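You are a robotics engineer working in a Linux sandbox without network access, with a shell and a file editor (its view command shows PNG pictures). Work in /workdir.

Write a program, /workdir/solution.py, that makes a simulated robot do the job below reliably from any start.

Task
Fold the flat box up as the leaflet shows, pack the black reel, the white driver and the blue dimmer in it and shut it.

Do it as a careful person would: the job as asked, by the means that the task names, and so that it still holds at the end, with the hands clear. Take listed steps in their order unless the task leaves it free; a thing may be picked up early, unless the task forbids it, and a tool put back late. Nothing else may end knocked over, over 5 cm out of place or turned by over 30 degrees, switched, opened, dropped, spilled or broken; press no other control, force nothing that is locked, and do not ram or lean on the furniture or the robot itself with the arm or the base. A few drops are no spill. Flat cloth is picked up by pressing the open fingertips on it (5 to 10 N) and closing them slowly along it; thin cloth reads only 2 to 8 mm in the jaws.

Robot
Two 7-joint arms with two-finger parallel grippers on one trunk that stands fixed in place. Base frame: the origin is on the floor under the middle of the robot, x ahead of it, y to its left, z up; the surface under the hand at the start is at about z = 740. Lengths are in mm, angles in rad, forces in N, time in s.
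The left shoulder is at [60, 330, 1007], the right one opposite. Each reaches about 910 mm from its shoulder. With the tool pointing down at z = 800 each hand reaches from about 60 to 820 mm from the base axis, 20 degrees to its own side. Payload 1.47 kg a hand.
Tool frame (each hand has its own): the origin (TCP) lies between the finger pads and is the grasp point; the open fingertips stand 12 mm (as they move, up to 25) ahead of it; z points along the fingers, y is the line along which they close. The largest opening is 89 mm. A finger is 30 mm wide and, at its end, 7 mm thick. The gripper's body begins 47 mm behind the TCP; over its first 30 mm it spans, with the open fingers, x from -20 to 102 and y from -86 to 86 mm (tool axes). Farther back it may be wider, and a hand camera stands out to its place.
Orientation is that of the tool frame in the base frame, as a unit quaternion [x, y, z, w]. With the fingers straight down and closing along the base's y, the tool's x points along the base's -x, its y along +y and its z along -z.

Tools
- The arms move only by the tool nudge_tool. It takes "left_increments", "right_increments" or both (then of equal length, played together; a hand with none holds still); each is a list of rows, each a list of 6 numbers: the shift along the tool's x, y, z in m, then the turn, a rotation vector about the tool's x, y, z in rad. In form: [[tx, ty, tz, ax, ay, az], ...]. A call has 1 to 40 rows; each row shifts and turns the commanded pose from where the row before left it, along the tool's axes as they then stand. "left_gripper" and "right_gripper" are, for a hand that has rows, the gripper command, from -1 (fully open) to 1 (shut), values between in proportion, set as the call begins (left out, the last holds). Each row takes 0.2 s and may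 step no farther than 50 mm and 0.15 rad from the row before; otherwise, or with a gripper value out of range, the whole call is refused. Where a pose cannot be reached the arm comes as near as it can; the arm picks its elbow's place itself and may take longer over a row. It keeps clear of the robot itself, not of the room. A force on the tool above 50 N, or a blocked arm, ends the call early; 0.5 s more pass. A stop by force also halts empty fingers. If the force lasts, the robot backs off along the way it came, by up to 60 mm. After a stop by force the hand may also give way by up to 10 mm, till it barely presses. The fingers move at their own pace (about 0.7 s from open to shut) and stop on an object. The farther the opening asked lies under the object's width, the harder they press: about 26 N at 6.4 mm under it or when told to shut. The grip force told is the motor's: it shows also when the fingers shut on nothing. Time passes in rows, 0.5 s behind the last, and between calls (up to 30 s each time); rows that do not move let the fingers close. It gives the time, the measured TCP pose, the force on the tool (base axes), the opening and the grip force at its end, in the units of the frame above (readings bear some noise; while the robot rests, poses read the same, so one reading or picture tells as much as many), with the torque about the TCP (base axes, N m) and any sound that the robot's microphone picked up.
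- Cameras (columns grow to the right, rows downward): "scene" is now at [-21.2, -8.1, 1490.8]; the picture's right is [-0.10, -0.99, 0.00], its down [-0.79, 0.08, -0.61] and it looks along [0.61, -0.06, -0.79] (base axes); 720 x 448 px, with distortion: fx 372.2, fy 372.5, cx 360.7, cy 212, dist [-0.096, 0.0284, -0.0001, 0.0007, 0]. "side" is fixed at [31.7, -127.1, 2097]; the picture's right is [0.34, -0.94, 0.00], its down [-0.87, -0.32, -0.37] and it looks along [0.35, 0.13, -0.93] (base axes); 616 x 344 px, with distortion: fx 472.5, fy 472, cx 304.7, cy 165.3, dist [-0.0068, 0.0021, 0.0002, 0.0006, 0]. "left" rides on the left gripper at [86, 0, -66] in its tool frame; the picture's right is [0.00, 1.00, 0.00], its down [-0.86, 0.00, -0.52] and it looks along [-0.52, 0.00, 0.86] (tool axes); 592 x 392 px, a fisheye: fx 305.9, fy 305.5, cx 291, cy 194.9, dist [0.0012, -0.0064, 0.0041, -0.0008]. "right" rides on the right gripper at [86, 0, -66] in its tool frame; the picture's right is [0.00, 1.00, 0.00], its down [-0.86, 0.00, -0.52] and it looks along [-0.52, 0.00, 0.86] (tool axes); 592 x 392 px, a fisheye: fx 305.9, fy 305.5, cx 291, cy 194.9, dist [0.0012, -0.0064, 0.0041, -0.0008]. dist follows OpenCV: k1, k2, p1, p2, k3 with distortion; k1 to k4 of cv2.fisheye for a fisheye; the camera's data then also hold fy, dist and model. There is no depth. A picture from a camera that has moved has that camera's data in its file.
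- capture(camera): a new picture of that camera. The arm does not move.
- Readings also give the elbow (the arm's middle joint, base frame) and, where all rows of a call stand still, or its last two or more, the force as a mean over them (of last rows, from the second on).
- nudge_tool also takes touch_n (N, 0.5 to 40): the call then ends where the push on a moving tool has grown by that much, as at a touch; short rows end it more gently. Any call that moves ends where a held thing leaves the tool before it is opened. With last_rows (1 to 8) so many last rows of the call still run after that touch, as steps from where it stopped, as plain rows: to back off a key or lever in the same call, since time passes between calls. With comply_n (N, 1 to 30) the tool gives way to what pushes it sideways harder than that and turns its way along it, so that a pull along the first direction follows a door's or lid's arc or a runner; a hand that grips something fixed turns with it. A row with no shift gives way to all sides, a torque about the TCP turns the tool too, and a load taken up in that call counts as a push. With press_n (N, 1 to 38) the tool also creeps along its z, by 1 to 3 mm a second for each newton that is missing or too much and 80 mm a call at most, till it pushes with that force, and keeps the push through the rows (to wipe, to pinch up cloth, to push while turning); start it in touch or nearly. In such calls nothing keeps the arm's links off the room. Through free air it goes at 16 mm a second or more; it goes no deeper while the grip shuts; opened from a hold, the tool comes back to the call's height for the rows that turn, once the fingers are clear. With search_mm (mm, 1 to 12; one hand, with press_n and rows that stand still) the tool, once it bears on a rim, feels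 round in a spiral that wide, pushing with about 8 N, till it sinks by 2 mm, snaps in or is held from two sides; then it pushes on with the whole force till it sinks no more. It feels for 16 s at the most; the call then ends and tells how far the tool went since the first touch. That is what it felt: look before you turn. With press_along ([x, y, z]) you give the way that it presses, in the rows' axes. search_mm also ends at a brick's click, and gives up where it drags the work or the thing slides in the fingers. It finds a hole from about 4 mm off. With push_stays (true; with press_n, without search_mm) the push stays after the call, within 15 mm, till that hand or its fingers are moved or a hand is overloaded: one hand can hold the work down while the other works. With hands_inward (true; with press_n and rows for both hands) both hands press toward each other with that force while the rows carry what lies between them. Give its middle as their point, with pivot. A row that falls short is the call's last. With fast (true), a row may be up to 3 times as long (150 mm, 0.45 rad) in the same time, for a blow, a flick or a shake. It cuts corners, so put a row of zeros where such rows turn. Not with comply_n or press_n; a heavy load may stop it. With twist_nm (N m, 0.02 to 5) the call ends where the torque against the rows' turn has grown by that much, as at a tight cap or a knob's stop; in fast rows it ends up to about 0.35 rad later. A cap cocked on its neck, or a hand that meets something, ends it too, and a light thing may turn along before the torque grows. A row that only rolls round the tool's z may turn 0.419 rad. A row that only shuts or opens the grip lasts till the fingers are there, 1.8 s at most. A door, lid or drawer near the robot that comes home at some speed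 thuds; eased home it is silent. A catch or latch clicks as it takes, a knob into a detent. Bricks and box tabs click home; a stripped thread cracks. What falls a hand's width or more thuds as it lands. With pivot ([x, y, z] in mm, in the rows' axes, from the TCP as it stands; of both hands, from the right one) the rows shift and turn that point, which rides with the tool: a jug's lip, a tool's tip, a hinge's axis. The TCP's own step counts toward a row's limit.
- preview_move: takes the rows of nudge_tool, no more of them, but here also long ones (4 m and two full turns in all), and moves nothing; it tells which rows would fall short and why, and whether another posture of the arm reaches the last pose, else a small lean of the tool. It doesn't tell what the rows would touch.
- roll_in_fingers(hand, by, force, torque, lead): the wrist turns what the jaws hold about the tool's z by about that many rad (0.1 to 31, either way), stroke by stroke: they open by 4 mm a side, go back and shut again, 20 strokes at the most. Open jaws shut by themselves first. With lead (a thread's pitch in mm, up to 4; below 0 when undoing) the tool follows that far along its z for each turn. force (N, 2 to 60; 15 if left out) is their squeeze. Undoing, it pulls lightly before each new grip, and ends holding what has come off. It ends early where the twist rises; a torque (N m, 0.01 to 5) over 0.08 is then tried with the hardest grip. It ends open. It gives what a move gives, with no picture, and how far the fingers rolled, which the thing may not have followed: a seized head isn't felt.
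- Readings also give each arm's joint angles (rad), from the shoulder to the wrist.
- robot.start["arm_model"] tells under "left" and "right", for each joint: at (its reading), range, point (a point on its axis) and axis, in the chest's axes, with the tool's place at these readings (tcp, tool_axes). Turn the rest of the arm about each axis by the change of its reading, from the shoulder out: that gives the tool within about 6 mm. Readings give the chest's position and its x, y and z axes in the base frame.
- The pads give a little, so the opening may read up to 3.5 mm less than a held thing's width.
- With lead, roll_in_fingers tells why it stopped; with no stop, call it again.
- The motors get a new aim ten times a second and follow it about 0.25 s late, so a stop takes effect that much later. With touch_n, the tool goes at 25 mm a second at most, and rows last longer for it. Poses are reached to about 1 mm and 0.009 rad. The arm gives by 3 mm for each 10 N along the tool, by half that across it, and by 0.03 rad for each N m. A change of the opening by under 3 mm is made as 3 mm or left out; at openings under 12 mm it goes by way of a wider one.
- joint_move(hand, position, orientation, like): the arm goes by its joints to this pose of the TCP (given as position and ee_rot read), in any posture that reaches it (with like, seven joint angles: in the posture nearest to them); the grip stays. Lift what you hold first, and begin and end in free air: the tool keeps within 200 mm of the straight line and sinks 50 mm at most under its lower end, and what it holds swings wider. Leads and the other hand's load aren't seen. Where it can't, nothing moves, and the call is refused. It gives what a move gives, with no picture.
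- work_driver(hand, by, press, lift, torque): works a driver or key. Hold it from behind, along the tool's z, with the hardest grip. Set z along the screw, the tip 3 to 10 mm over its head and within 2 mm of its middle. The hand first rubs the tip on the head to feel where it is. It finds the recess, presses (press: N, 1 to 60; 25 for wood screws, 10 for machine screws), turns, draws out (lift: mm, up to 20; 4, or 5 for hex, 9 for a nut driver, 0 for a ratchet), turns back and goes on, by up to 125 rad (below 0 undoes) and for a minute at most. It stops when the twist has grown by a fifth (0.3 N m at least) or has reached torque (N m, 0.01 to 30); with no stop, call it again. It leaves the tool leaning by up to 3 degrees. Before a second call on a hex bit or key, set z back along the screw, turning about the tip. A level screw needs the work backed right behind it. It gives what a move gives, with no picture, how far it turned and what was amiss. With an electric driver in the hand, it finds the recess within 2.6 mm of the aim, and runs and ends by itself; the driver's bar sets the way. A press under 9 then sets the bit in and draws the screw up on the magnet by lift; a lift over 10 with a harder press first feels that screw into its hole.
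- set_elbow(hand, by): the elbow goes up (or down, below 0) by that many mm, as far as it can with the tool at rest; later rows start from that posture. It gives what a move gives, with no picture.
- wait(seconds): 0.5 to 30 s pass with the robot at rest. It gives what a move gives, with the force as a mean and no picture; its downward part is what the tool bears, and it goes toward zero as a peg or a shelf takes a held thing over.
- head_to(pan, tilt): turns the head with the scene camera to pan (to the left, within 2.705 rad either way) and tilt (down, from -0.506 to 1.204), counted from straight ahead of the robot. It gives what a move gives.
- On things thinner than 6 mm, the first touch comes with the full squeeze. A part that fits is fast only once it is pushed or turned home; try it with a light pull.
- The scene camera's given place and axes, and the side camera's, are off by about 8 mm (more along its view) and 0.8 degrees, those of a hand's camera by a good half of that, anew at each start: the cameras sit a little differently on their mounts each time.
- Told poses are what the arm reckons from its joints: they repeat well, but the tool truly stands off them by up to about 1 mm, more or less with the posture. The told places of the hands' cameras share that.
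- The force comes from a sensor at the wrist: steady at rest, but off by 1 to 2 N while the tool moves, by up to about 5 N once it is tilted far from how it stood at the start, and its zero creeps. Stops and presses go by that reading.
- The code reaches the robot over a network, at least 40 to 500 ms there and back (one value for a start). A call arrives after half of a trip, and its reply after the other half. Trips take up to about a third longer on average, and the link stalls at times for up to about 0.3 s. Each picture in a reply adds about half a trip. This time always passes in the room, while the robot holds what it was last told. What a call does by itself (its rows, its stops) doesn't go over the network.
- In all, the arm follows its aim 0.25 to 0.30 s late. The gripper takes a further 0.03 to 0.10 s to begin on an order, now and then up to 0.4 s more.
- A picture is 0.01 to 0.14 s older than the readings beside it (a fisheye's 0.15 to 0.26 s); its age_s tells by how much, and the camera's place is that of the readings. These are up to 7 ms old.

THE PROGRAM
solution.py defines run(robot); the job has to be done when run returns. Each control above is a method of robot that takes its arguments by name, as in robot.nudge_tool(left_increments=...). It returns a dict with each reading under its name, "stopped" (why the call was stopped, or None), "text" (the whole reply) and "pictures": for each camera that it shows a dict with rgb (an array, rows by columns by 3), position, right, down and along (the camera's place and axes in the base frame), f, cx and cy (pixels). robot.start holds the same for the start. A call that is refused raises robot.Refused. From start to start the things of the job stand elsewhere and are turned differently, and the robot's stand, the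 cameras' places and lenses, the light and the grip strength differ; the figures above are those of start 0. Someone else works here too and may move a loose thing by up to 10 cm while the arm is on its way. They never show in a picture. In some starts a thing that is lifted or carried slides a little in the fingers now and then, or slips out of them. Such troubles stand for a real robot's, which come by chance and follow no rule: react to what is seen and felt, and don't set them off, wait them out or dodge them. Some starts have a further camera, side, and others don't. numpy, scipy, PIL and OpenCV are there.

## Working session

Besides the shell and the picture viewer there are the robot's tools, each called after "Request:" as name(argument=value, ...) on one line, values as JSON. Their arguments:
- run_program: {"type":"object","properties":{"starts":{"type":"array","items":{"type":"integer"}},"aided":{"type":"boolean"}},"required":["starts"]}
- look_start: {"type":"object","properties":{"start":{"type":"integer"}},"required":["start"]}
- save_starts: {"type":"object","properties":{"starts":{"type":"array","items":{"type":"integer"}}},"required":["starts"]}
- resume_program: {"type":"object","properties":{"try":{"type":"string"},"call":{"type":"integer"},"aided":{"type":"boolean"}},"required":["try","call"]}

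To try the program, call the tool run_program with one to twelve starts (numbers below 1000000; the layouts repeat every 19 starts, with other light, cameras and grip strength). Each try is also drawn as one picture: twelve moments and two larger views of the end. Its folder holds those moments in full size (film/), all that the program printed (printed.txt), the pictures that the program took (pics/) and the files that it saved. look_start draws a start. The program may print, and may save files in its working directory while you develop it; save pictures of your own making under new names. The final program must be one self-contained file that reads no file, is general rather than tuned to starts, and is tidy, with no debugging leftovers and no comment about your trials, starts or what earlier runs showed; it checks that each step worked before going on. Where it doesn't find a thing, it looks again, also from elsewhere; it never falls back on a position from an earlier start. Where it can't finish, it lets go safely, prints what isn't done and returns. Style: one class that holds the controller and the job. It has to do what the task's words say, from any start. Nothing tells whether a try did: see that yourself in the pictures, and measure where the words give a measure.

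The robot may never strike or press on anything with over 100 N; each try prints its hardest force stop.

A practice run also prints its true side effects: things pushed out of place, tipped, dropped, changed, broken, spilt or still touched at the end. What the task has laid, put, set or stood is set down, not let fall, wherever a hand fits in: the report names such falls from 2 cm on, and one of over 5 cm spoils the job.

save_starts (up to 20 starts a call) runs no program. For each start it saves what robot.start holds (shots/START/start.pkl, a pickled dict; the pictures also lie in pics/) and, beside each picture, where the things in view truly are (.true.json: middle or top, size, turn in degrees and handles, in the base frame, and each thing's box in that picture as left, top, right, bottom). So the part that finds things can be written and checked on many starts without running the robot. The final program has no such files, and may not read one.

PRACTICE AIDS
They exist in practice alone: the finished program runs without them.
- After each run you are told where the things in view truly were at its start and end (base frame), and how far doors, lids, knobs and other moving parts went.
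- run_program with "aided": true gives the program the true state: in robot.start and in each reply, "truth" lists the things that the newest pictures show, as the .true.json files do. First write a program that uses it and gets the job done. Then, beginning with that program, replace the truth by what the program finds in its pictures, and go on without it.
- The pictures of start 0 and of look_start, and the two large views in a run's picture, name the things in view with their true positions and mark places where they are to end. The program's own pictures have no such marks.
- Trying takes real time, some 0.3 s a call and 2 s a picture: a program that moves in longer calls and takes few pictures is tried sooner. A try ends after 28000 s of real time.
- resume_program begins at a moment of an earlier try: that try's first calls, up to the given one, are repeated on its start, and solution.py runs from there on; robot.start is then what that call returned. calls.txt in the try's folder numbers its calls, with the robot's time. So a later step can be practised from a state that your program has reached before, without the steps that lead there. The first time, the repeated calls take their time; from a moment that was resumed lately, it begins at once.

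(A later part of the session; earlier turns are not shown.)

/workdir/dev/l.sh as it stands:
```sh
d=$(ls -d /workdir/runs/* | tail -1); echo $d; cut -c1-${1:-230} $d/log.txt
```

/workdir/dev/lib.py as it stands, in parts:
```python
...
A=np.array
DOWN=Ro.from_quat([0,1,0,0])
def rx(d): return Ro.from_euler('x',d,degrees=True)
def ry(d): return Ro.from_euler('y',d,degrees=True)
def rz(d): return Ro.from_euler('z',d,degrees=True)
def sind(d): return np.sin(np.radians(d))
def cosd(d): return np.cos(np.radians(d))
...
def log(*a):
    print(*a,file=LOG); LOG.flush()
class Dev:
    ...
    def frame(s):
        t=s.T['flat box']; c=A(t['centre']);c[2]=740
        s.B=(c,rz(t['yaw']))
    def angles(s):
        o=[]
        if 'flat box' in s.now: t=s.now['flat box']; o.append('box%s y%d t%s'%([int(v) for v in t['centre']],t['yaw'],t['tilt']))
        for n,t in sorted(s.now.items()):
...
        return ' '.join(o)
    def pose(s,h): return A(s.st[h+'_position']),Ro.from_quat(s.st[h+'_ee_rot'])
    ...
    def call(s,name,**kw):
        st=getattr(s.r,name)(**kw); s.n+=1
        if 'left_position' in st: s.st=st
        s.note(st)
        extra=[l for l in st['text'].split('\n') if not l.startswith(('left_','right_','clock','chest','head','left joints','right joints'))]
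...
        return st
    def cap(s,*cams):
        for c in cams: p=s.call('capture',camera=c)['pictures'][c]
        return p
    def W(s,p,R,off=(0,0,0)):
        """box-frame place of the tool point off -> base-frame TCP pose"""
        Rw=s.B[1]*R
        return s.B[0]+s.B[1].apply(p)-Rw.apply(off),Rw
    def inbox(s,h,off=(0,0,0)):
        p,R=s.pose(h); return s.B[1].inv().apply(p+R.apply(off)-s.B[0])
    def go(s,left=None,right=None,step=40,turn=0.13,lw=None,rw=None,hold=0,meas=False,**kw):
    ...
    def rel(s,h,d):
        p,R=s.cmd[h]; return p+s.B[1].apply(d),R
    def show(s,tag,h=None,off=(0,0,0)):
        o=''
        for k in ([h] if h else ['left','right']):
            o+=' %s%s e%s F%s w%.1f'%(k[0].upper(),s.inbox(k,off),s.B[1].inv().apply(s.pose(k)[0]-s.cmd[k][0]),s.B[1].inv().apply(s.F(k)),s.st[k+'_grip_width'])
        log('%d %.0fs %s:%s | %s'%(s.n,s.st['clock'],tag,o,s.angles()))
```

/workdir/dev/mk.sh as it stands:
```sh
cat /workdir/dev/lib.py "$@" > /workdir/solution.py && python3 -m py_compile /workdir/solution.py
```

```bash
cd /workdir
cp dev/e2.py dev/walk0.py; cat > dev/e2.py <<'E'
def run(robot):
    d=Dev(robot); d.frame(); d.show('start')
    E=[-15,0,24.3]
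    d.go(right=d.W([-125,0,70],DOWN,E),rw=0,hold=2)
    for top,wait in ((150,0),(165,0),(178,0),(178,0),(178,25),(190,0)):
        R=ry(-10)*DOWN
        P=[d.W([-115,0,70],R,E),d.W([-115,0,32],R,E)]
        for a in np.linspace(85,top,6):
            P.append(d.W([-81.5-32*cosd(a)-1.5*sind(a),0,1.5+32*sind(a)-1.5*cosd(a)+(5*max(0,a-160)/20)],R,E))
        d.go(right=P,step=8,hold=2); d.show('push','right',E)
        if wait: d.call('wait',seconds=wait); d.go(right=[],hold=2); d.show('held','right',E)
        d.go(right=P[::-1][1:],step=12,hold=2); log('   off',d.angles())
    d.call('wait',seconds=30); d.cap('right'); log('   wait',d.angles())
    d.cap('scene')
E
sh dev/mk.sh dev/e2.py
```

```text
(no output)
```

Request:
resume_program(try="runs/013_start7", call=28, aided=true)

```text
start 7: the program ran to its end; ended at 180 s after 18 calls; force stops 0; side effects: kit box is still touched; picture: runs/014_start7/film.png
truly, at the start (base frame, mm): flat box middle [457.0, 28.0, 741.0], turned 5.0 degrees; black reel middle [365.0, -288.0, 748.0], turned -18.0 degrees; flat box inside top [457.0, 30.0, 743.0], turned 5.0 degrees; white driver middle [465.0, -347.0, 749.0], turned 151.0 degrees; blue dimmer middle [636.0, -242.0, 749.0], turned -98.0 degrees; flat box back wall middle [448.0, 139.0, 741.0], turned to -0.0 degrees (shut 90.0, open 0.0); flat box right back ear middle [553.0, 148.0, 741.0], turned to 0.0 degrees (shut 90.0, open 0.0); flat box right side middle [563.0, 38.0, 741.0], turned to 0.0 degrees (shut 90.0, open 0.0); flat box left back ear middle [342.0, 130.0, 741.0], turned to 0.0 degrees (shut 90.0, open 0.0); flat box left side middle [351.0, 19.0, 741.0], turned to 0.0 degrees (shut 90.0, open 0.0); flat box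 lid middle [438.0, 245.0, 741.0], turned to 0.0 degrees (shut 90.0, open 0.0); flat box front wall middle [467.0, -82.0, 741.0], turned to -0.0 degrees (shut 90.0, open 0.0); flat box right lid wing middle [534.0, 256.0, 741.0], turned to 0.0 degrees (shut 90.0, open 0.0); flat box left lid wing middle [343.0, 240.0, 741.0], turned to 0.0 degrees (shut 90.0, open 0.0); flat box wall top middle [469.0, -110.0, 741.0], turned to -0.0 degrees (shut 90.0, open 0.0); flat box right front ear middle [572.0, -75.0, 741.0], turned to -0.0 degrees (shut 90.0, open 0.0)
truly, at the end (base frame, mm): flat box middle [460.0, 27.0, 741.0], turned 5.0 degrees; black reel middle [365.0, -288.0, 748.0], turned -18.0 degrees; flat box inside top [460.0, 29.0, 743.0], turned 5.0 degrees; white driver middle [465.0, -347.0, 749.0], turned 151.0 degrees; blue dimmer middle [636.0, -242.0, 749.0], turned -98.0 degrees; flat box left side middle [382.0, 20.0, 766.0], turned to 96.0 degrees (shut 90.0, open 0.0); flat box right side middle [566.0, 36.0, 742.0], turned to 0.0 degrees (shut 90.0, open 0.0); flat box front wall middle [470.0, -84.0, 741.0], turned to -0.0 degrees (shut 90.0, open 0.0); flat box back wall middle [451.0, 138.0, 741.0], turned to 0.0 degrees (shut 90.0, open 0.0); flat box left back ear middle [354.0, 121.0, 768.0], turned to -44.1 degrees (shut 90.0, open 0.0); flat box left front ear middle [370.0, -85.0, 768.0], turned to -44.0 degrees (shut 90.0, open 0.0); flat box wall top middle [472.0, -112.0, 742.0], turned to -0.0 degrees (shut 90.0, open 0.0); flat box right back ear middle [557.0, 146.0, 742.0], turned to 0.0 degrees (shut 90.0, open 0.0); flat box right front ear middle [575.0, -76.0, 742.0], turned to 0.0 degrees (shut 90.0, open 0.0); flat box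 inner wall middle [474.0, -139.0, 742.0], turned to -0.0 degrees (shut 90.0, open 0.0); flat box lid middle [442.0, 243.0, 741.0], turned to -0.0 degrees (shut 90.0, open 0.0)
truly, parts that move: flat box back wall turns from 90 (shut) to 0 (open) degrees: -0 at the start, -0 to -0 on the way, 0 at the end; flat box right back ear turns from 90 (shut) to 0 (open) degrees: 0 at the start, 0 to 0 on the way, 0 at the end; flat box right side turns from 90 (shut) to 0 (open) degrees: 0 at the start, 0 to 0 on the way, 0 at the end; flat box left back ear turns from 90 (shut) to 0 (open) degrees: 0 at the start, -78.8 to 0 on the way, -44.1 at the end; flat box left side turns from 90 (shut) to 0 (open) degrees: 0 at the start, 0 to 161 on the way, 96 at the end; flat box lid turns from 90 (shut) to 0 (open) degrees: 0 at the start, 0 to 0 on the way, -0 at the end; flat box front wall turns from 90 (shut) to 0 (open) degrees: -0 at the start, -0 to -0 on the way, -0 at the end; flat box right lid wing turns from 90 (shut) to 0 (open) degrees: 0 at the start, 0 to 0 on the way, 0 at the end
```

```bash
sh /workdir/dev/l.sh | grep -v "stopped in"
```

```text
/workdir/runs/014_start7
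0 70s start: L[11.2 -0.5 18.3] e[0. 0. 0.] F[ 2.2  2.4 21.2] w89.6 R[-101.     0.7   91.3] e[0. 0. 0.] F[-0.1  0.  -0.4] w49.7 | box[460, 27, 741] y5 t0 LS=68.9
2 76s push: R[-57.5   0.6  21.2] e[-2.9  0.7  2.5] F[-10.1  -2.4  10.7] w0.0 | box[460, 27, 741] y5 t0 LBE=-16 LFE=-16 LS=142.5
   off box[460, 27, 741] y5 t0 LBE=-4 LFE=-4 LS=75.6
4 84s push: R[-55.5   0.4  18.1] e[-4.5  0.5  5.7] F[-14.5  -5.6  18.6] w0.0 | box[460, 27, 741] y5 t0 LBE=-33.2 LFE=-33.2 LS=148.9
   off box[460, 27, 741] y5 t0 LBE=-18.2 LFE=-18.2 LS=81.4
6 93s push: R[-52.5  -0.2  13.3] e[-2.8 -0.3  4.8] F[-12.8  -4.7  14.9] w0.0 | box[460, 27, 741] y5 t0 LBE=-71.7 LFE=-71.8 LS=159.5
   off box[460, 27, 741] y5 t0 LBE=-34.5 LFE=-34.5 LS=86.8
8 101s push: R[-52.    0.5  13.3] e[-2.5  0.5  4.7] F[-10.5  -3.7  13.4] w0.0 | box[460, 27, 741] y5 t0 LBE=-74.1 LFE=-74.2 LS=159.7
   off box[460, 27, 741] y5 t0 LBE=-37 LFE=-37 LS=90.1
10 110s push: R[-51.9  -0.6  13.6] e[-2.4 -0.5  5. ] F[-11.   -4.4  13.7] w0.0 | box[460, 27, 741] y5 t0 LBE=-74.9 LFE=-75 LS=159.9
12 137s held: R[-50.7  -0.1  13.3] e[-1.2 -0.1  4.7] F[-9.  -3.3 12.6] w0.0 | box[461, 27, 741] y5 t0 LBE=-75.8 LFE=-75.8 LS=159.9
   off box[461, 27, 741] y5 t0 LBE=-43.3 LFE=-43.3 LS=95.8
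14 145s push: R[-51.6   0.7  12.2] e[-2.   0.7  7.3] F[-13.2  -7.   22.4] w0.0 | box[461, 27, 741] y5 t0 LBE=-78.8 LFE=-78.8 LS=161
   off box[461, 27, 741] y5 t0 LBE=-44.1 LFE=-44 LS=96
   wait box[460, 27, 741] y5 t0 LBE=-44.1 LFE=-44 LS=96
```

```bash
cd /workdir
cat > dev/ops.py <<'E'
TIP=[0,0,24.3]
def Fb(d,h): return d.B[1].inv().apply(d.F(h))
def hold(d,h,xy,R,N=22,z=3):
    low=-min(R.apply([[a,b,24.3] for a in (-15,15) for b in (-4.5,4.5)])[:,2]-R.apply(TIP)[2])
    k={h[0]+'w':0}
    d.go(**{h:[d.W([*xy,110],R,TIP),d.W([*xy,z+low+4],R,TIP)]},hold=1,**k)
    d.go(**{h:d.rel(h,[0,0,-8])},step=3,hold=2)
    for i in range(5):
        F=Fb(d,h)
        if abs(F[2]-N)<3 and np.hypot(*F[:2])<2.5: break
        d.go(**{h:d.rel(h,[0.6*F[0],0.6*F[1],-0.4*np.clip(N-F[2],-10,12)])},step=3,hold=2)
    d.show('hold',h,TIP); d.frame()
def release(d,h):
    p,R=d.pose(h)
    d.go(**{h:[(p+[0,0,1],d.cmd[h][1])]},step=4)
    d.go(**{h:(p+[0,0,110],d.cmd[h][1])})
class Flap:
    """local frame: hinge along y through the origin, flap toward -x"""
    def __init__(s,d,h,org,psi,R0): s.d=d;s.h=h;s.o=A([*org,0.]);s.Z=rz(psi);s.R0=s.Z.inv()*R0
    def off(s,e): return s.R0.inv().apply(e)
    def at(s,p,e,T=Ro.identity()): return s.d.W(s.o+s.Z.apply(p),s.Z*T*s.R0,s.off(e))
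    def pos(s,e): return s.Z.inv().apply(s.d.inbox(s.h,s.off(e))-s.o)
    def F(s): return -s.Z.inv().apply(Fb(s.d,s.h))
    def go(s,P,w=None,**k):
        if w is not None: k[s.h[0]+'w']=w
        return s.d.go(**{s.h:P},**k)
    def rep(s,tag,e): log(s.d.n,' ',tag,s.pos(e),s.F(),s.d.angles())
def walk(f,L,N=8,up=6.5,w=50):
    t=-ahead(w); b=w/2+2; EA=[15,b,t]; EB=[15,-b,t]
    T=rz(-4)*rx(-1)
    f.go([f.at([-L-7,b,100],EA,T),f.at([-L-7,b,4],EA,T)],w=w,hold=1)
    f.go(f.at([-L-6,b,-1.5],EA,T),step=3,hold=2)
    z0=f.pos(EA)[2] if f.F()[2]<-1.5 else 0.
    x=-L+2
    for i in range(6):
        f.go(f.at([x,b,z0+0.5],EA,T),step=3,hold=2)
        if f.F()[0]>N-1: break
        x+=min(0.8*(N-f.F()[0]),4)
    f.rep('push',EA); dx=f.pos(EA)[0]+L
    roll=np.degrees((up-1.2)/(2*b))
    f.go(f.at([x+0.5,b,z0+up+1],EA,rz(-4)*rx(roll)),step=2,hold=1); f.rep('lift',EB)
    f.go([f.at([x+0.5,b,z0+up+1],EA,rx(roll)),f.at([x+0.5,-b,z0+2.2],EB,rz(6)*rx(roll)),f.at([x+1,-b,z0+6.2],EB,rz(6))],step=2,hold=2); f.rep('level',EB)
    return dx
def arc(f,L,dx,top=90,w=50,push=6):
    EC=[15,0,5-ahead(w)]; P=[]
    a0=np.degrees(13/L)
    for a in np.linspace(a0,top,9):
        r=L-push*max(0,1-a/110)
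        P.append(f.at([dx-r*cosd(a),0,2+r*sind(a)-10*(a/90)**2],EC,ry(-min(a-a0+5,15))))
    f.go(P,step=4,hold=2); f.rep('arc',EC)
def over(f,dx,top,wait,w=50,r=34,start=90):
    E=[15,0,-ahead(w)]
    P=[f.at([dx-r*cosd(a)-1.5*sind(a),0,1.5+r*sind(a)-1.5*cosd(a)+3*max(0,a-160)/20],E,ry(-6)) for a in np.linspace(start,top,5)]
    f.go(P,step=8,hold=2); f.rep('over',E)
    if wait: f.d.call('wait',seconds=wait)
    f.go(P[::-1][1:]+[f.at([-25,0,40],E),f.at([-25,0,100],E)],step=15,hold=2); f.rep('off',E)
def side(d,sx):
    f=Flap(d,'right',(81.5*sx,-25),0 if sx<0 else 180,DOWN)
    dx=walk(f,48.5); arc(f,48.5,dx); over(f,dx,152,20)
def ear(d,h,sx,sy,top=160,wait=0):
    R=rx(-10*sy)*DOWN; P=[]
    for a in np.linspace(-25,top,12):
        u=A([-sind(a),cosd(a)]); n=A([cosd(a),sind(a)])
        c=40*u+n*(1.5+15*abs(n[0])+10*abs(n[1]))
        P.append([sx*(81.5+c[0]),sy*(83.2+c[1]),12])
    d.go(**{h:[d.W([*P[0][:2],100],R,TIP),d.W(P[0],R,TIP)],h[0]+'w':0})
    d.go(**{h:[d.W(p,R,TIP) for p in P]},step=10,hold=2+wait*5); d.show('ear',h,TIP)
    d.go(**{h:[d.W(p,R,TIP) for p in P[-2:4:-1]]+[d.W([*P[5][:2],100],R,TIP)]},step=20,hold=2); d.show('off',h,TIP)
E
cat > dev/e3.py <<'E'
def run(robot):
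    d=Dev(robot); d.frame(); d.show('start')
    d.go(left=d.W([0,160,200],DOWN),right=d.W([0,-160,200],DOWN),lw=0,rw=50)
    hold(d,'left',(0,60),rx(-25)*DOWN)
    side(d,1); side(d,-1)
    d.cap('scene')
    ear(d,'right',-1,-1); ear(d,'right',1,-1)
    d.go(right=d.W([0,-160,150],DOWN))
    release(d,'left')
    hold(d,'right',(0,-130),rx(15)*DOWN,15)
    ear(d,'left',-1,1); ear(d,'left',1,1)
    release(d,'right')
    d.go(left=d.W([0,200,200],DOWN),right=d.W([0,-200,200],DOWN))
    d.cap('scene'); d.show('end')
E
sh dev/mk.sh dev/ops.py dev/e3.py
cat > dev/l.sh <<'E'
for d in $(ls -d /workdir/runs/* | tail -${1:-1}); do echo $d; cut -c1-230 $d/log.txt | grep -v "stopped in row"; done
E
```

```text
(no output)
```

Request:
run_program(starts=[7,15], aided=true)

```text
start 7: the program ran to its end; ended at 161 s after 50 calls; force stops 0; side effects: none; picture: runs/015_start7/film.png
truly, at the start (base frame, mm): flat box middle [457.0, 28.0, 741.0], turned 5.0 degrees; black reel middle [365.0, -288.0, 748.0], turned -18.0 degrees; flat box inside top [457.0, 30.0, 743.0], turned 5.0 degrees; white driver middle [465.0, -347.0, 749.0], turned 151.0 degrees; blue dimmer middle [636.0, -242.0, 749.0], turned -98.0 degrees; flat box back wall middle [448.0, 139.0, 741.0], turned to -0.0 degrees (shut 90.0, open 0.0); flat box right back ear middle [553.0, 148.0, 741.0], turned to 0.0 degrees (shut 90.0, open 0.0); flat box right side middle [563.0, 38.0, 741.0], turned to 0.0 degrees (shut 90.0, open 0.0); flat box left back ear middle [342.0, 130.0, 741.0], turned to 0.0 degrees (shut 90.0, open 0.0); flat box left side middle [351.0, 19.0, 741.0], turned to 0.0 degrees (shut 90.0, open 0.0); flat box lid middle [438.0, 245.0, 741.0], turned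 to 0.0 degrees (shut 90.0, open 0.0); flat box front wall middle [467.0, -82.0, 741.0], turned to -0.0 degrees (shut 90.0, open 0.0); flat box right lid wing middle [534.0, 256.0, 741.0], turned to 0.0 degrees (shut 90.0, open 0.0); flat box left lid wing middle [343.0, 240.0, 741.0], turned to 0.0 degrees (shut 90.0, open 0.0); flat box wall top middle [469.0, -110.0, 741.0], turned to -0.0 degrees (shut 90.0, open 0.0); flat box right front ear middle [572.0, -75.0, 741.0], turned to -0.0 degrees (shut 90.0, open 0.0)
truly, at the end (base frame, mm): flat box middle [461.0, 30.0, 742.0], turned 6.0 degrees; black reel middle [365.0, -288.0, 748.0], turned -18.0 degrees; flat box inside top [461.0, 31.0, 743.0], turned 6.0 degrees; white driver middle [465.0, -347.0, 749.0], turned 151.0 degrees; blue dimmer middle [636.0, -242.0, 749.0], turned -98.0 degrees; flat box lid middle [438.0, 246.0, 741.0], turned to 0.0 degrees (shut 90.0, open 0.0); flat box inner wall middle [478.0, -136.0, 742.0], turned to -0.0 degrees (shut 90.0, open 0.0); flat box wall top middle [475.0, -109.0, 742.0], turned to 0.2 degrees (shut 90.0, open 0.0); flat box right front ear middle [528.0, -53.0, 771.0], turned to 77.5 degrees (shut 90.0, open 0.0); flat box left front ear middle [413.0, -62.0, 771.0], turned to 83.5 degrees (shut 90.0, open 0.0); flat box right back ear middle [511.0, 123.0, 771.0], turned to 79.8 degrees (shut 90.0, open 0.0); flat box left back ear middle [393.0, 111.0, 771.0], turned to 80.9 degrees (shut 90.0, open 0.0); flat box front wall middle [472.0, -81.0, 742.0], turned to -0.0 degrees (shut 90.0, open 0.0); flat box back wall middle [449.0, 140.0, 742.0], turned to 0.0 degrees (shut 90.0, open 0.0); flat box right lid wing middle [533.0, 259.0, 742.0],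 turned to 0.0 degrees (shut 90.0, open 0.0); flat box left lid wing middle [342.0, 239.0, 742.0], turned to 0.0 degrees (shut 90.0, open 0.0)
truly, parts that move: flat box back wall turns from 90 (shut) to 0 (open) degrees: -0 at the start, -0 to -0 on the way, 0 at the end; flat box right back ear turns from 90 (shut) to 0 (open) degrees: 0 at the start, -7 to 153.1 on the way, 79.8 at the end; flat box right side turns from 90 (shut) to 0 (open) degrees: 0 at the start, 0 to 137.9 on the way, 79 at the end; flat box left back ear turns from 90 (shut) to 0 (open) degrees: 0 at the start, -7.5 to 154.6 on the way, 80.9 at the end; flat box left side turns from 90 (shut) to 0 (open) degrees: 0 at the start, 0 to 138.1 on the way, 79.3 at the end; flat box lid turns from 90 (shut) to 0 (open) degrees: 0 at the start, 0 to 0 on the way, 0 at the end; flat box front wall turns from 90 (shut) to 0 (open) degrees: -0 at the start, -0 to -0 on the way, -0 at the end; flat box right lid wing turns from 90 (shut) to 0 (open) degrees: 0 at the start, 0 to 0 on the way, 0 at the end

start 15: the program ran to its end; ended at 252 s after 63 calls; force stops 0; side effects: none; picture: runs/015_start15/film.png
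truly, at the start (base frame, mm): flat box middle [360.0, -9.0, 741.0], turned 5.0 degrees; black reel middle [530.0, -311.0, 748.0], turned 89.0 degrees; flat box inside top [360.0, -7.0, 743.0], turned 5.0 degrees; white driver middle [419.0, -312.0, 749.0], turned -59.0 degrees; blue dimmer middle [263.0, -233.0, 749.0], turned 105.0 degrees; box leaflet middle [712.0, 17.0, 873.0], turned -98.0 degrees; flat box right side middle [466.0, 1.0, 741.0], turned to 0.0 degrees (shut 90.0, open 0.0); flat box right back ear middle [455.0, 112.0, 741.0], turned to 0.0 degrees (shut 90.0, open 0.0); flat box right front ear middle [476.0, -111.0, 741.0], turned to -0.0 degrees (shut 90.0, open 0.0); flat box back wall middle [349.0, 102.0, 741.0], turned to -0.0 degrees (shut 90.0, open 0.0); flat box right lid wing middle [435.0, 220.0, 741.0], turned to 0.0 degrees (shut 90.0, open 0.0); flat box front wall middle [371.0, -120.0, 741.0], turned to -0.0 degrees (shut 90.0, open 0.0); flat box wall top middle [373.0, -147.0, 741.0], turned to -0.0 degrees (shut 90.0, open 0.0); flat box inner wall middle [376.0, -175.0, 741.0], turned to 0.0 degrees (shut 90.0, open 0.0); flat box lid middle [339.0, 208.0, 741.0], turned to 0.0 degrees (shut 90.0, open 0.0); flat box left side middle [254.0, -19.0, 741.0], turned to 0.0 degrees (shut 90.0, open 0.0)
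truly, at the end (base frame, mm): flat box middle [357.0, -9.0, 742.0], turned 3.0 degrees; black reel middle [530.0, -311.0, 748.0], turned 89.0 degrees; flat box inside top [357.0, -8.0, 743.0], turned 3.0 degrees; white driver middle [419.0, -312.0, 749.0], turned -59.0 degrees; blue dimmer middle [263.0, -233.0, 749.0], turned 105.0 degrees; flat box lid middle [345.0, 208.0, 741.0], turned to 0.0 degrees (shut 90.0, open 0.0); flat box inner wall middle [367.0, -176.0, 742.0], turned to -0.0 degrees (shut 90.0, open 0.0); flat box wall top middle [365.0, -148.0, 742.0], turned to 0.2 degrees (shut 90.0, open 0.0); flat box right front ear middle [419.0, -92.0, 771.0], turned to 84.4 degrees (shut 90.0, open 0.0); flat box right back ear middle [411.0, 81.0, 770.0], turned to 80.8 degrees (shut 90.0, open 0.0); flat box front wall middle [364.0, -121.0, 742.0], turned to -0.0 degrees (shut 90.0, open 0.0); flat box back wall middle [351.0, 102.0, 741.0], turned to 0.0 degrees (shut 90.0, open 0.0); flat box right lid wing middle [441.0, 216.0, 741.0], turned to 0.0 degrees (shut 90.0, open 0.0); flat box left lid wing middle [249.0, 205.0, 741.0], turned to 0.0 degrees (shut 90.0, open 0.0); flat box lid flap middle [339.0, 309.0, 741.0], turned to 0.0 degrees (shut 90.0, open 0.0); flat box left front ear middle [258.0, -128.0, 742.0], turned to 0.0 degrees (shut 90.0, open 0.0)
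truly, parts that move: flat box right side turns from 90 (shut) to 0 (open) degrees: 0 at the start, 0 to 139.5 on the way, 79.9 at the end; flat box right back ear turns from 90 (shut) to 0 (open) degrees: 0 at the start, -10.2 to 154.9 on the way, 80.8 at the end; flat box right front ear turns from 90 (shut) to 0 (open) degrees: -0 at the start, -10.3 to 161.3 on the way, 84.4 at the end; flat box back wall turns from 90 (shut) to 0 (open) degrees: -0 at the start, -0 to -0 on the way, 0 at the end; flat box right lid wing turns from 90 (shut) to 0 (open) degrees: 0 at the start, 0 to 0 on the way, 0 at the end; flat box front wall turns from 90 (shut) to 0 (open) degrees: -0 at the start, -0 to -0 on the way, -0 at the end; flat box wall top turns from 90 (shut) to 0 (open) degrees: -0 at the start, -0 to 0.2 on the way, 0.2 at the end; flat box inner wall turns from 90 (shut) to 0 (open) degrees: 0 at the start, 0 to 0 on the way, -0 at the end
```

```bash
sh /workdir/dev/l.sh 2
```

```text
/workdir/runs/015_start15
0 0s start: L[205.1  14.  251. ] e[0. 0. 0.] F[0. 0. 0.] w88.8 R[  69.9 -436.3  243.7] e[0. 0. 0.] F[0. 0. 0.] w88.8 | box[360, -9, 741] y5 t0
5 10s hold: L[ 0.4 59.6  3.5] e[ 2.7 -3.3  7.3] F[-1.3 -0.2 19.8] w0.0 | box[360, -9, 741] y5 t0
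10   push [-46.5  28.8   1. ] [ 7.1 -1.5 -0.3] box[358, -9, 741] y5 t0
11   lift [-48.1 -24.6   1.5] [ 6.1 -2.9  1. ] box[357, -9, 741] y4 t0 RS=7.3
12   level [-44.5 -25.8   5.4] [ 7.4 -1.   2.3] box[357, -9, 741] y4 t0 RS=11.9
13   arc [-0.4  0.1 40.4] [ 5.4  0.  -2.3] box[356, -9, 741] y4 t0 RS=85.6
14   over [28.1 -1.  23.7] [ 4.8  0.4 -8.7] box[356, -9, 741] y4 t0 RBE=-6.4 RFE=-6.4 RS=138.1
16   off [-24.5  -0.4  99.4] [-0.2  0.  -0.2] box[356, -9, 741] y4 t0 RS=83.1
  ! 17 nudge_tool ["right hand out of reach, approached as far as the arm can: row 5 (row 5: the arm would meet the robot's body; short by 28.0 mm and 0.0 rad)"]
31   push [50.2 27.1 98.9] [ 0.   0.3 -0.1] box[357, -9, 741] y3 t0 RS=83.1
33   lift [ 48.  -26.9  99.5] [ 0.2  0.4 -0.1] box[357, -9, 741] y3 t0 RS=83.1
35   level [ 48.  -28.  101.9] [-0.5 -0.3 -0. ] box[357, -9, 741] y3 t0 RS=83.1
  ! 36 nudge_tool ["right hand out of reach, approached as far as the arm can: row 25 (row 25: the arm would meet the robot's body; short by 2.0 mm and 0.087 rad)"]
37   arc [56.5  0.6 12.6] [-0.1 -0.1 -0.1] box[357, -9, 741] y3 t0 RS=83.1
38   over [128.6  -0.3  19.4] [ 0.2  0.2 -0.1] box[357, -9, 741] y3 t0 RS=83.1
  ! 40 nudge_tool ["right hand out of reach, approached as far as the arm can: row 8 (row 8: the arm would meet the robot's body; short by 5.0 mm and 0.0 rad)"]
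40   off [47.4  0.  37.2] [-0.3  0.  -0. ] box[357, -9, 741] y3 t0 RS=83.1
  ! 42 nudge_tool ["right hand out of reach, approached as far as the arm can: row 5 (row 5: the arm would meet the robot's body; short by 6.0 mm and 0.0 rad)"]
  ! 43 nudge_tool ["right hand out of reach, approached as far as the arm can: row 6 (row 6: the arm would meet the robot's body; short by 10.0 mm and 0.0 rad)"]
43 201s ear: R[-115.4 -111.    30.2] e[0. 0. 0.] F[ 0.3 -0.1  0.5] w0.0 | box[357, -9, 741] y3 t0 RS=83.1
44 205s off: R[ -56.7 -119.4  100.7] e[-0.4 -0.4  0.7] F[-0.1  0.   0.1] w0.0 | box[357, -9, 741] y3 t0 RS=83.1
46 213s ear: R[ 49.7 -51.9  12.4] e[-0.3  0.2  0.4] F[-0.1 -0.5  0.5] w0.0 | box[357, -9, 741] y3 t0 RFE=161.3 RS=79.6
47 216s off: R[  55.9 -118.6   99.9] e[-0.4  0.4 -0.1] F[-0.1 -0.2  0.7] w0.0 | box[357, -9, 741] y3 t0 RFE=84.4 RS=79.4
53 225s hold: R[   0.2 -130.     3.1] e[3.4 0.9 3.7] F[ 0.7  0.3 12.2] w0.0 | box[358, -9, 742] y3 t0 RFE=84.4 RS=79.4
55 233s ear: L[-48.9  51.7  12.4] e[ 1.  -0.4  0.4] F[-0.6  0.1  0. ] w0.0 | box[358, -9, 742] y3 t0 RFE=84.4 RS=79.4
56 236s off: L[-56.7 118.  100. ] e[-0.5 -1.  -0. ] F[-0.5  0.3 -0.1] w0.0 | box[358, -9, 742] y3 t0 RFE=84.4 RS=79.4
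58 244s ear: L[49.8 53.  12.3] e[-0.1  1.   0.3] F[-1.   0.9  0. ] w0.0 | box[358, -9, 742] y3 t0 RBE=154.9 RFE=84.4 RS=80.1
59 248s off: L[ 55.5 119.8 100.1] e[-0.7  0.9  0.1] F[-0.4  0.3  0.3] w0.0 | box[357, -9, 742] y3 t0 RBE=80.8 RFE=84.4 RS=79.9
63 252s end: L[  0.5 200.9 199.7] e[ 0.5  0.9 -0.3] F[-0.4 -0.4  0.2] w0.0 R[   0.5 -200.6  199.9] e[ 0.5 -0.6 -0.1] F[ 0.4 -0.3  0. ] w0.0 | box[357, -9, 742] y3 t0 RBE=80.8 RFE=84.4
/workdir/runs/015_start7
0 0s start: L[  3.1  58.5 307.4] e[0. 0. 0.] F[0. 0. 0.] w88.9 R[-104.4 -286.8  342.3] e[0. 0. 0.] F[0. 0. 0.] w88.9 | box[457, 28, 741] y5 t0
5 11s hold: L[ 0.4 60.1  3.6] e[ 2.8 -2.8  9. ] F[-0.1 -0.9 19.9] w0.0 | box[458, 28, 741] y5 t0
11   push [-44.9  28.8   1.8] [ 7.  -1.2  0.7] box[455, 28, 741] y4 t0 RS=1.6
12   lift [-46.8 -24.3   2.5] [ 5.9 -1.8  1.3] box[454, 28, 741] y4 t0 RS=8.2
13   level [-43.5 -24.5   5.7] [ 7.4 -0.8  2.9] box[454, 27, 741] y3 t0 RS=12.2
14   arc [ 1.1  0.4 42. ] [ 4.7 -0.3 -2.1] box[453, 27, 741] y3 t0 RS=86.6
15   over [29.6 -1.1 24.9] [ 3.9  1.  -7.2] box[453, 27, 741] y3 t0 RBE=-3.9 RFE=-3.9 RS=136.7
17   off [-24.1   0.2 100.1] [-0.2  0.1 -0. ] box[453, 27, 741] y3 t0 RS=82.1
20   push [-51.7  27.7   0.2] [ 8.4  0.2 -3.3] box[455, 28, 741] y3 t0 RS=82.1
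21   lift [-54.  -26.9   0.3] [5.4 0.4 1.6] box[456, 28, 741] y4 t0 LS=5.7 RS=82.1
22   level [-49.1 -28.4   3.5] [5.1 0.5 2.5] box[458, 28, 741] y4 t0 LS=8.7 RS=82.1
23   arc [-6.   1.4 39.4] [ 5.3  0.4 -1.3] box[462, 30, 741] y6 t0 LS=77.3 RS=82.1
24   over [25.7  2.5 22.6] [ 4.8  0.6 -8.5] box[462, 30, 741] y6 t0 LBE=-5.2 LFE=-5.2 LS=137.4 RS=82.1
26   off [-24.8   1.3  99.9] [-0.2 -0.3  0.2] box[462, 30, 741] y6 t0 LS=82.3 RS=82.1
29 108s ear: R[-49.6 -52.3  12.9] e[ 0.1 -0.2  0.9] F[ 0.7 -0.4  0.4] w0.0 | box[462, 30, 741] y6 t0 LFE=159.5 LS=78.2 RS=82.1
30 112s off: R[ -56.4 -118.9   99.2] e[-0.   0.2 -0.8] F[ 0.3 -0.1 -0.5] w0.0 | box[461, 30, 741] y6 t0 LFE=83.6 LS=78.2 RS=82.1
32 120s ear: R[ 49.7 -51.5  13. ] e[-0.2  0.5  1. ] F[-0.6 -0.   0. ] w0.0 | box[461, 30, 741] y6 t0 LFE=83.6 LS=78.2 RFE=148.7 RS=80
33 123s off: R[  56.6 -118.7   99.8] e[ 0.3  0.3 -0.2] F[ 0.6  0.2 -0.3] w0.0 | box[461, 30, 741] y6 t0 LFE=83.6 LS=78.2 RFE=77.5 RS=79.2
40 134s hold: R[   0.2 -130.1    3. ] e[2.8 1.2 6.8] F[-1.1 -0.2 14.3] w0.0 | box[461, 30, 742] y6 t0 LFE=83.5 LS=78.2 RFE=77.5 RS=79.2
42 141s ear: L[-49.1  51.8  12.9] e[ 0.7 -0.3  0.9] F[ 1.  -0.1  0.7] w0.0 | box[461, 30, 742] y6 t0 LBE=154.6 LFE=83.5 LS=79.4 RFE=77.5 RS=79.2
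43 145s off: L[-55.7 118.5 100.5] e[ 0.7 -0.3  0.5] F[ 0.2 -0.3  0.4] w0.0 | box[461, 30, 742] y6 t0 LBE=80.9 LFE=83.5 LS=79.3 RFE=77.5 RS=79.2
45 153s ear: L[49.1 52.9 12. ] e[-0.8  0.6 -0. ] F[-0.3  0.1  0.4] w0.0 | box[461, 30, 742] y6 t0 LBE=80.9 LFE=83.5 LS=79.3 RBE=153.1 RFE=77.5 RS=79.3
46 156s off: L[ 56.1 118.9  99.5] e[-0.3 -0.  -0.5] F[ 0.3 -0.3  0.4] w0.0 | box[461, 30, 742] y6 t0 LBE=80.9 LFE=83.5 LS=79.3 RBE=79.8 RFE=77.5 RS=79
50 160s end: L[  0.8 199.4 201.6] e[ 0.8 -0.6  1.6] F[ 0.1 -0.5  0.7] w0.0 R[  -0.3 -199.7  200.2] e[-0.3  0.3  0.2] F[ 0.5  0.5 -0.1] w0.0 | box[461, 30, 742] y6 t0 LBE=80.9 LFE=83.5 RBE=79.8 RFE=77.5
```

```bash
cd /workdir && ls dev runs && cat dev/lib.py
```

```text
dev:
a.png
cam.py
e1.py
e2.py
e3.py
l.sh
leaf0.png
leaf1.png
leaf2.png
lib.py
m.py
mk.sh
ops.py
scenes0.png
scenes1.png
scenes2.png
tr.py
walk0.py

runs:
002_start18
003_start7
004_start7
005_start7
006_start7
007_start7
008_start7
009_start7
010_start7
011_start7
012_start7
013_start7
014_start7
015_start15
015_start7
import numpy as np, cv2, pickle, json
from scipy.spatial.transform import Rotation as Ro, Slerp
np.set_printoptions(precision=1,suppress=True,linewidth=200)
A=np.array
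DOWN=Ro.from_quat([0,1,0,0])
def rx(d): return Ro.from_euler('x',d,degrees=True)
def ry(d): return Ro.from_euler('y',d,degrees=True)
def rz(d): return Ro.from_euler('z',d,degrees=True)
def sind(d): return np.sin(np.radians(d))
def cosd(d): return np.cos(np.radians(d))
def ahead(w): return np.sqrt(55**2-(w/2-9)**2)-30.0
def gcmd(w): return float(np.clip(1-2*w/88.9,-1,1))
SH={'left side':'LS','right side':'RS','left front ear':'LFE','right front ear':'RFE','left back ear':'LBE','right back ear':'RBE','front wall':'FW','wall top':'WT','inner wall':'IW','back wall':'BW','lid':'LID','lid flap':'LF','left lid wing':'LW','right lid wing':'RW'}
LOG=open('log.txt','w')
def log(*a):
    print(*a,file=LOG); LOG.flush()
class Dev:
    def __init__(s,robot):
        s.r=robot; s.st=robot.start; s.n=0; s.T={}; s.cmd={}
        s.note(s.st)
        for h in ('left','right'): s.cmd[h]=s.pose(h)
        s.B=None
    def note(s,st):
        tr=st.get('truth')
        if tr is not None:
            if isinstance(tr,dict): tr=tr['things']
            s.now={t['name']:t for t in tr}; s.T.update(s.now)
    def frame(s):
        t=s.T['flat box']; c=A(t['centre']);c[2]=740
        s.B=(c,rz(t['yaw']))
    def angles(s):
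        o=[]
        if 'flat box' in s.now: t=s.now['flat box']; o.append('box%s y%d t%s'%([int(v) for v in t['centre']],t['yaw'],t['tilt']))
        for n,t in sorted(s.now.items()):
            if 'now' in t and abs(t['now'])>=1: o.append('%s=%.4g'%(SH.get(n[9:],n[9:]),t['now']))
        return ' '.join(o)
    def pose(s,h): return A(s.st[h+'_position']),Ro.from_quat(s.st[h+'_ee_rot'])
    def F(s,h): return A(s.st[h+'_contact_force'])
    def call(s,name,**kw):
        st=getattr(s.r,name)(**kw); s.n+=1
        if 'left_position' in st: s.st=st
        s.note(st)
        extra=[l for l in st['text'].split('\n') if not l.startswith(('left_','right_','clock','chest','head','left joints','right joints'))]
        if (extra and name!='capture') or st.get('stopped'): log('  !',s.n,name,[e[:36] if 'as much as was asked' in e else e[:170] for e in extra])
        return st
    def cap(s,*cams):
        for c in cams: p=s.call('capture',camera=c)['pictures'][c]
        return p
    def W(s,p,R,off=(0,0,0)):
        """box-frame place of the tool point off -> base-frame TCP pose"""
        Rw=s.B[1]*R
        return s.B[0]+s.B[1].apply(p)-Rw.apply(off),Rw
    def inbox(s,h,off=(0,0,0)):
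        p,R=s.pose(h); return s.B[1].inv().apply(p+R.apply(off)-s.B[0])
    def go(s,left=None,right=None,step=40,turn=0.13,lw=None,rw=None,hold=0,meas=False,**kw):
        paths={h:([p] if isinstance(p,tuple) else p) for h,p in (('left',left),('right',right)) if p is not None}
        cur={h:(s.pose(h) if (meas or np.linalg.norm(s.F(h))<1.2) else s.cmd[h]) for h in paths}
        rows={h:[] for h in paths}
        for k in range(max(len(p) for p in paths.values())):
            tg={h:(p[min(k,len(p)-1)] if p else cur[h]) for h,p in paths.items()}
            n=int(max(max(np.linalg.norm(tg[h][0]-cur[h][0])/step,(cur[h][1].inv()*tg[h][1]).magnitude()/turn) for h in paths))+1
            for h in paths:
                d=(tg[h][0]-cur[h][0])/n; rv=(cur[h][1].inv()*tg[h][1]).as_rotvec()/n; Rc=cur[h][1]
                for i in range(n):
                    rows[h].append([float(v) for v in np.r_[Rc.inv().apply(d)/1000,rv]]); Rc=Rc*Ro.from_rotvec(rv)
                cur[h]=tg[h]
        for h in paths: rows[h]+=[[0.]*6]*hold
        N=len(rows[h])
        for i in range(0,N,40):
            a={h+'_increments':rows[h][i:i+40] for h in paths}
            if lw is not None: a['left_gripper']=gcmd(lw)
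            if rw is not None: a['right_gripper']=gcmd(rw)
            st=s.call('nudge_tool',**a,**kw)
            if st['stopped']: break
        for h in paths: s.cmd[h]=s.pose(h) if (st['stopped'] or 'out of reach' in st['text'] or 'press_n' in kw or 'comply_n' in kw) else cur[h]
        return st
    def rel(s,h,d):
        p,R=s.cmd[h]; return p+s.B[1].apply(d),R
    def show(s,tag,h=None,off=(0,0,0)):
        o=''
        for k in ([h] if h else ['left','right']):
            o+=' %s%s e%s F%s w%.1f'%(k[0].upper(),s.inbox(k,off),s.B[1].inv().apply(s.pose(k)[0]-s.cmd[k][0]),s.B[1].inv().apply(s.F(k)),s.st[k+'_grip_width'])
        log('%d %.0fs %s:%s | %s'%(s.n,s.st['clock'],tag,o,s.angles()))
```

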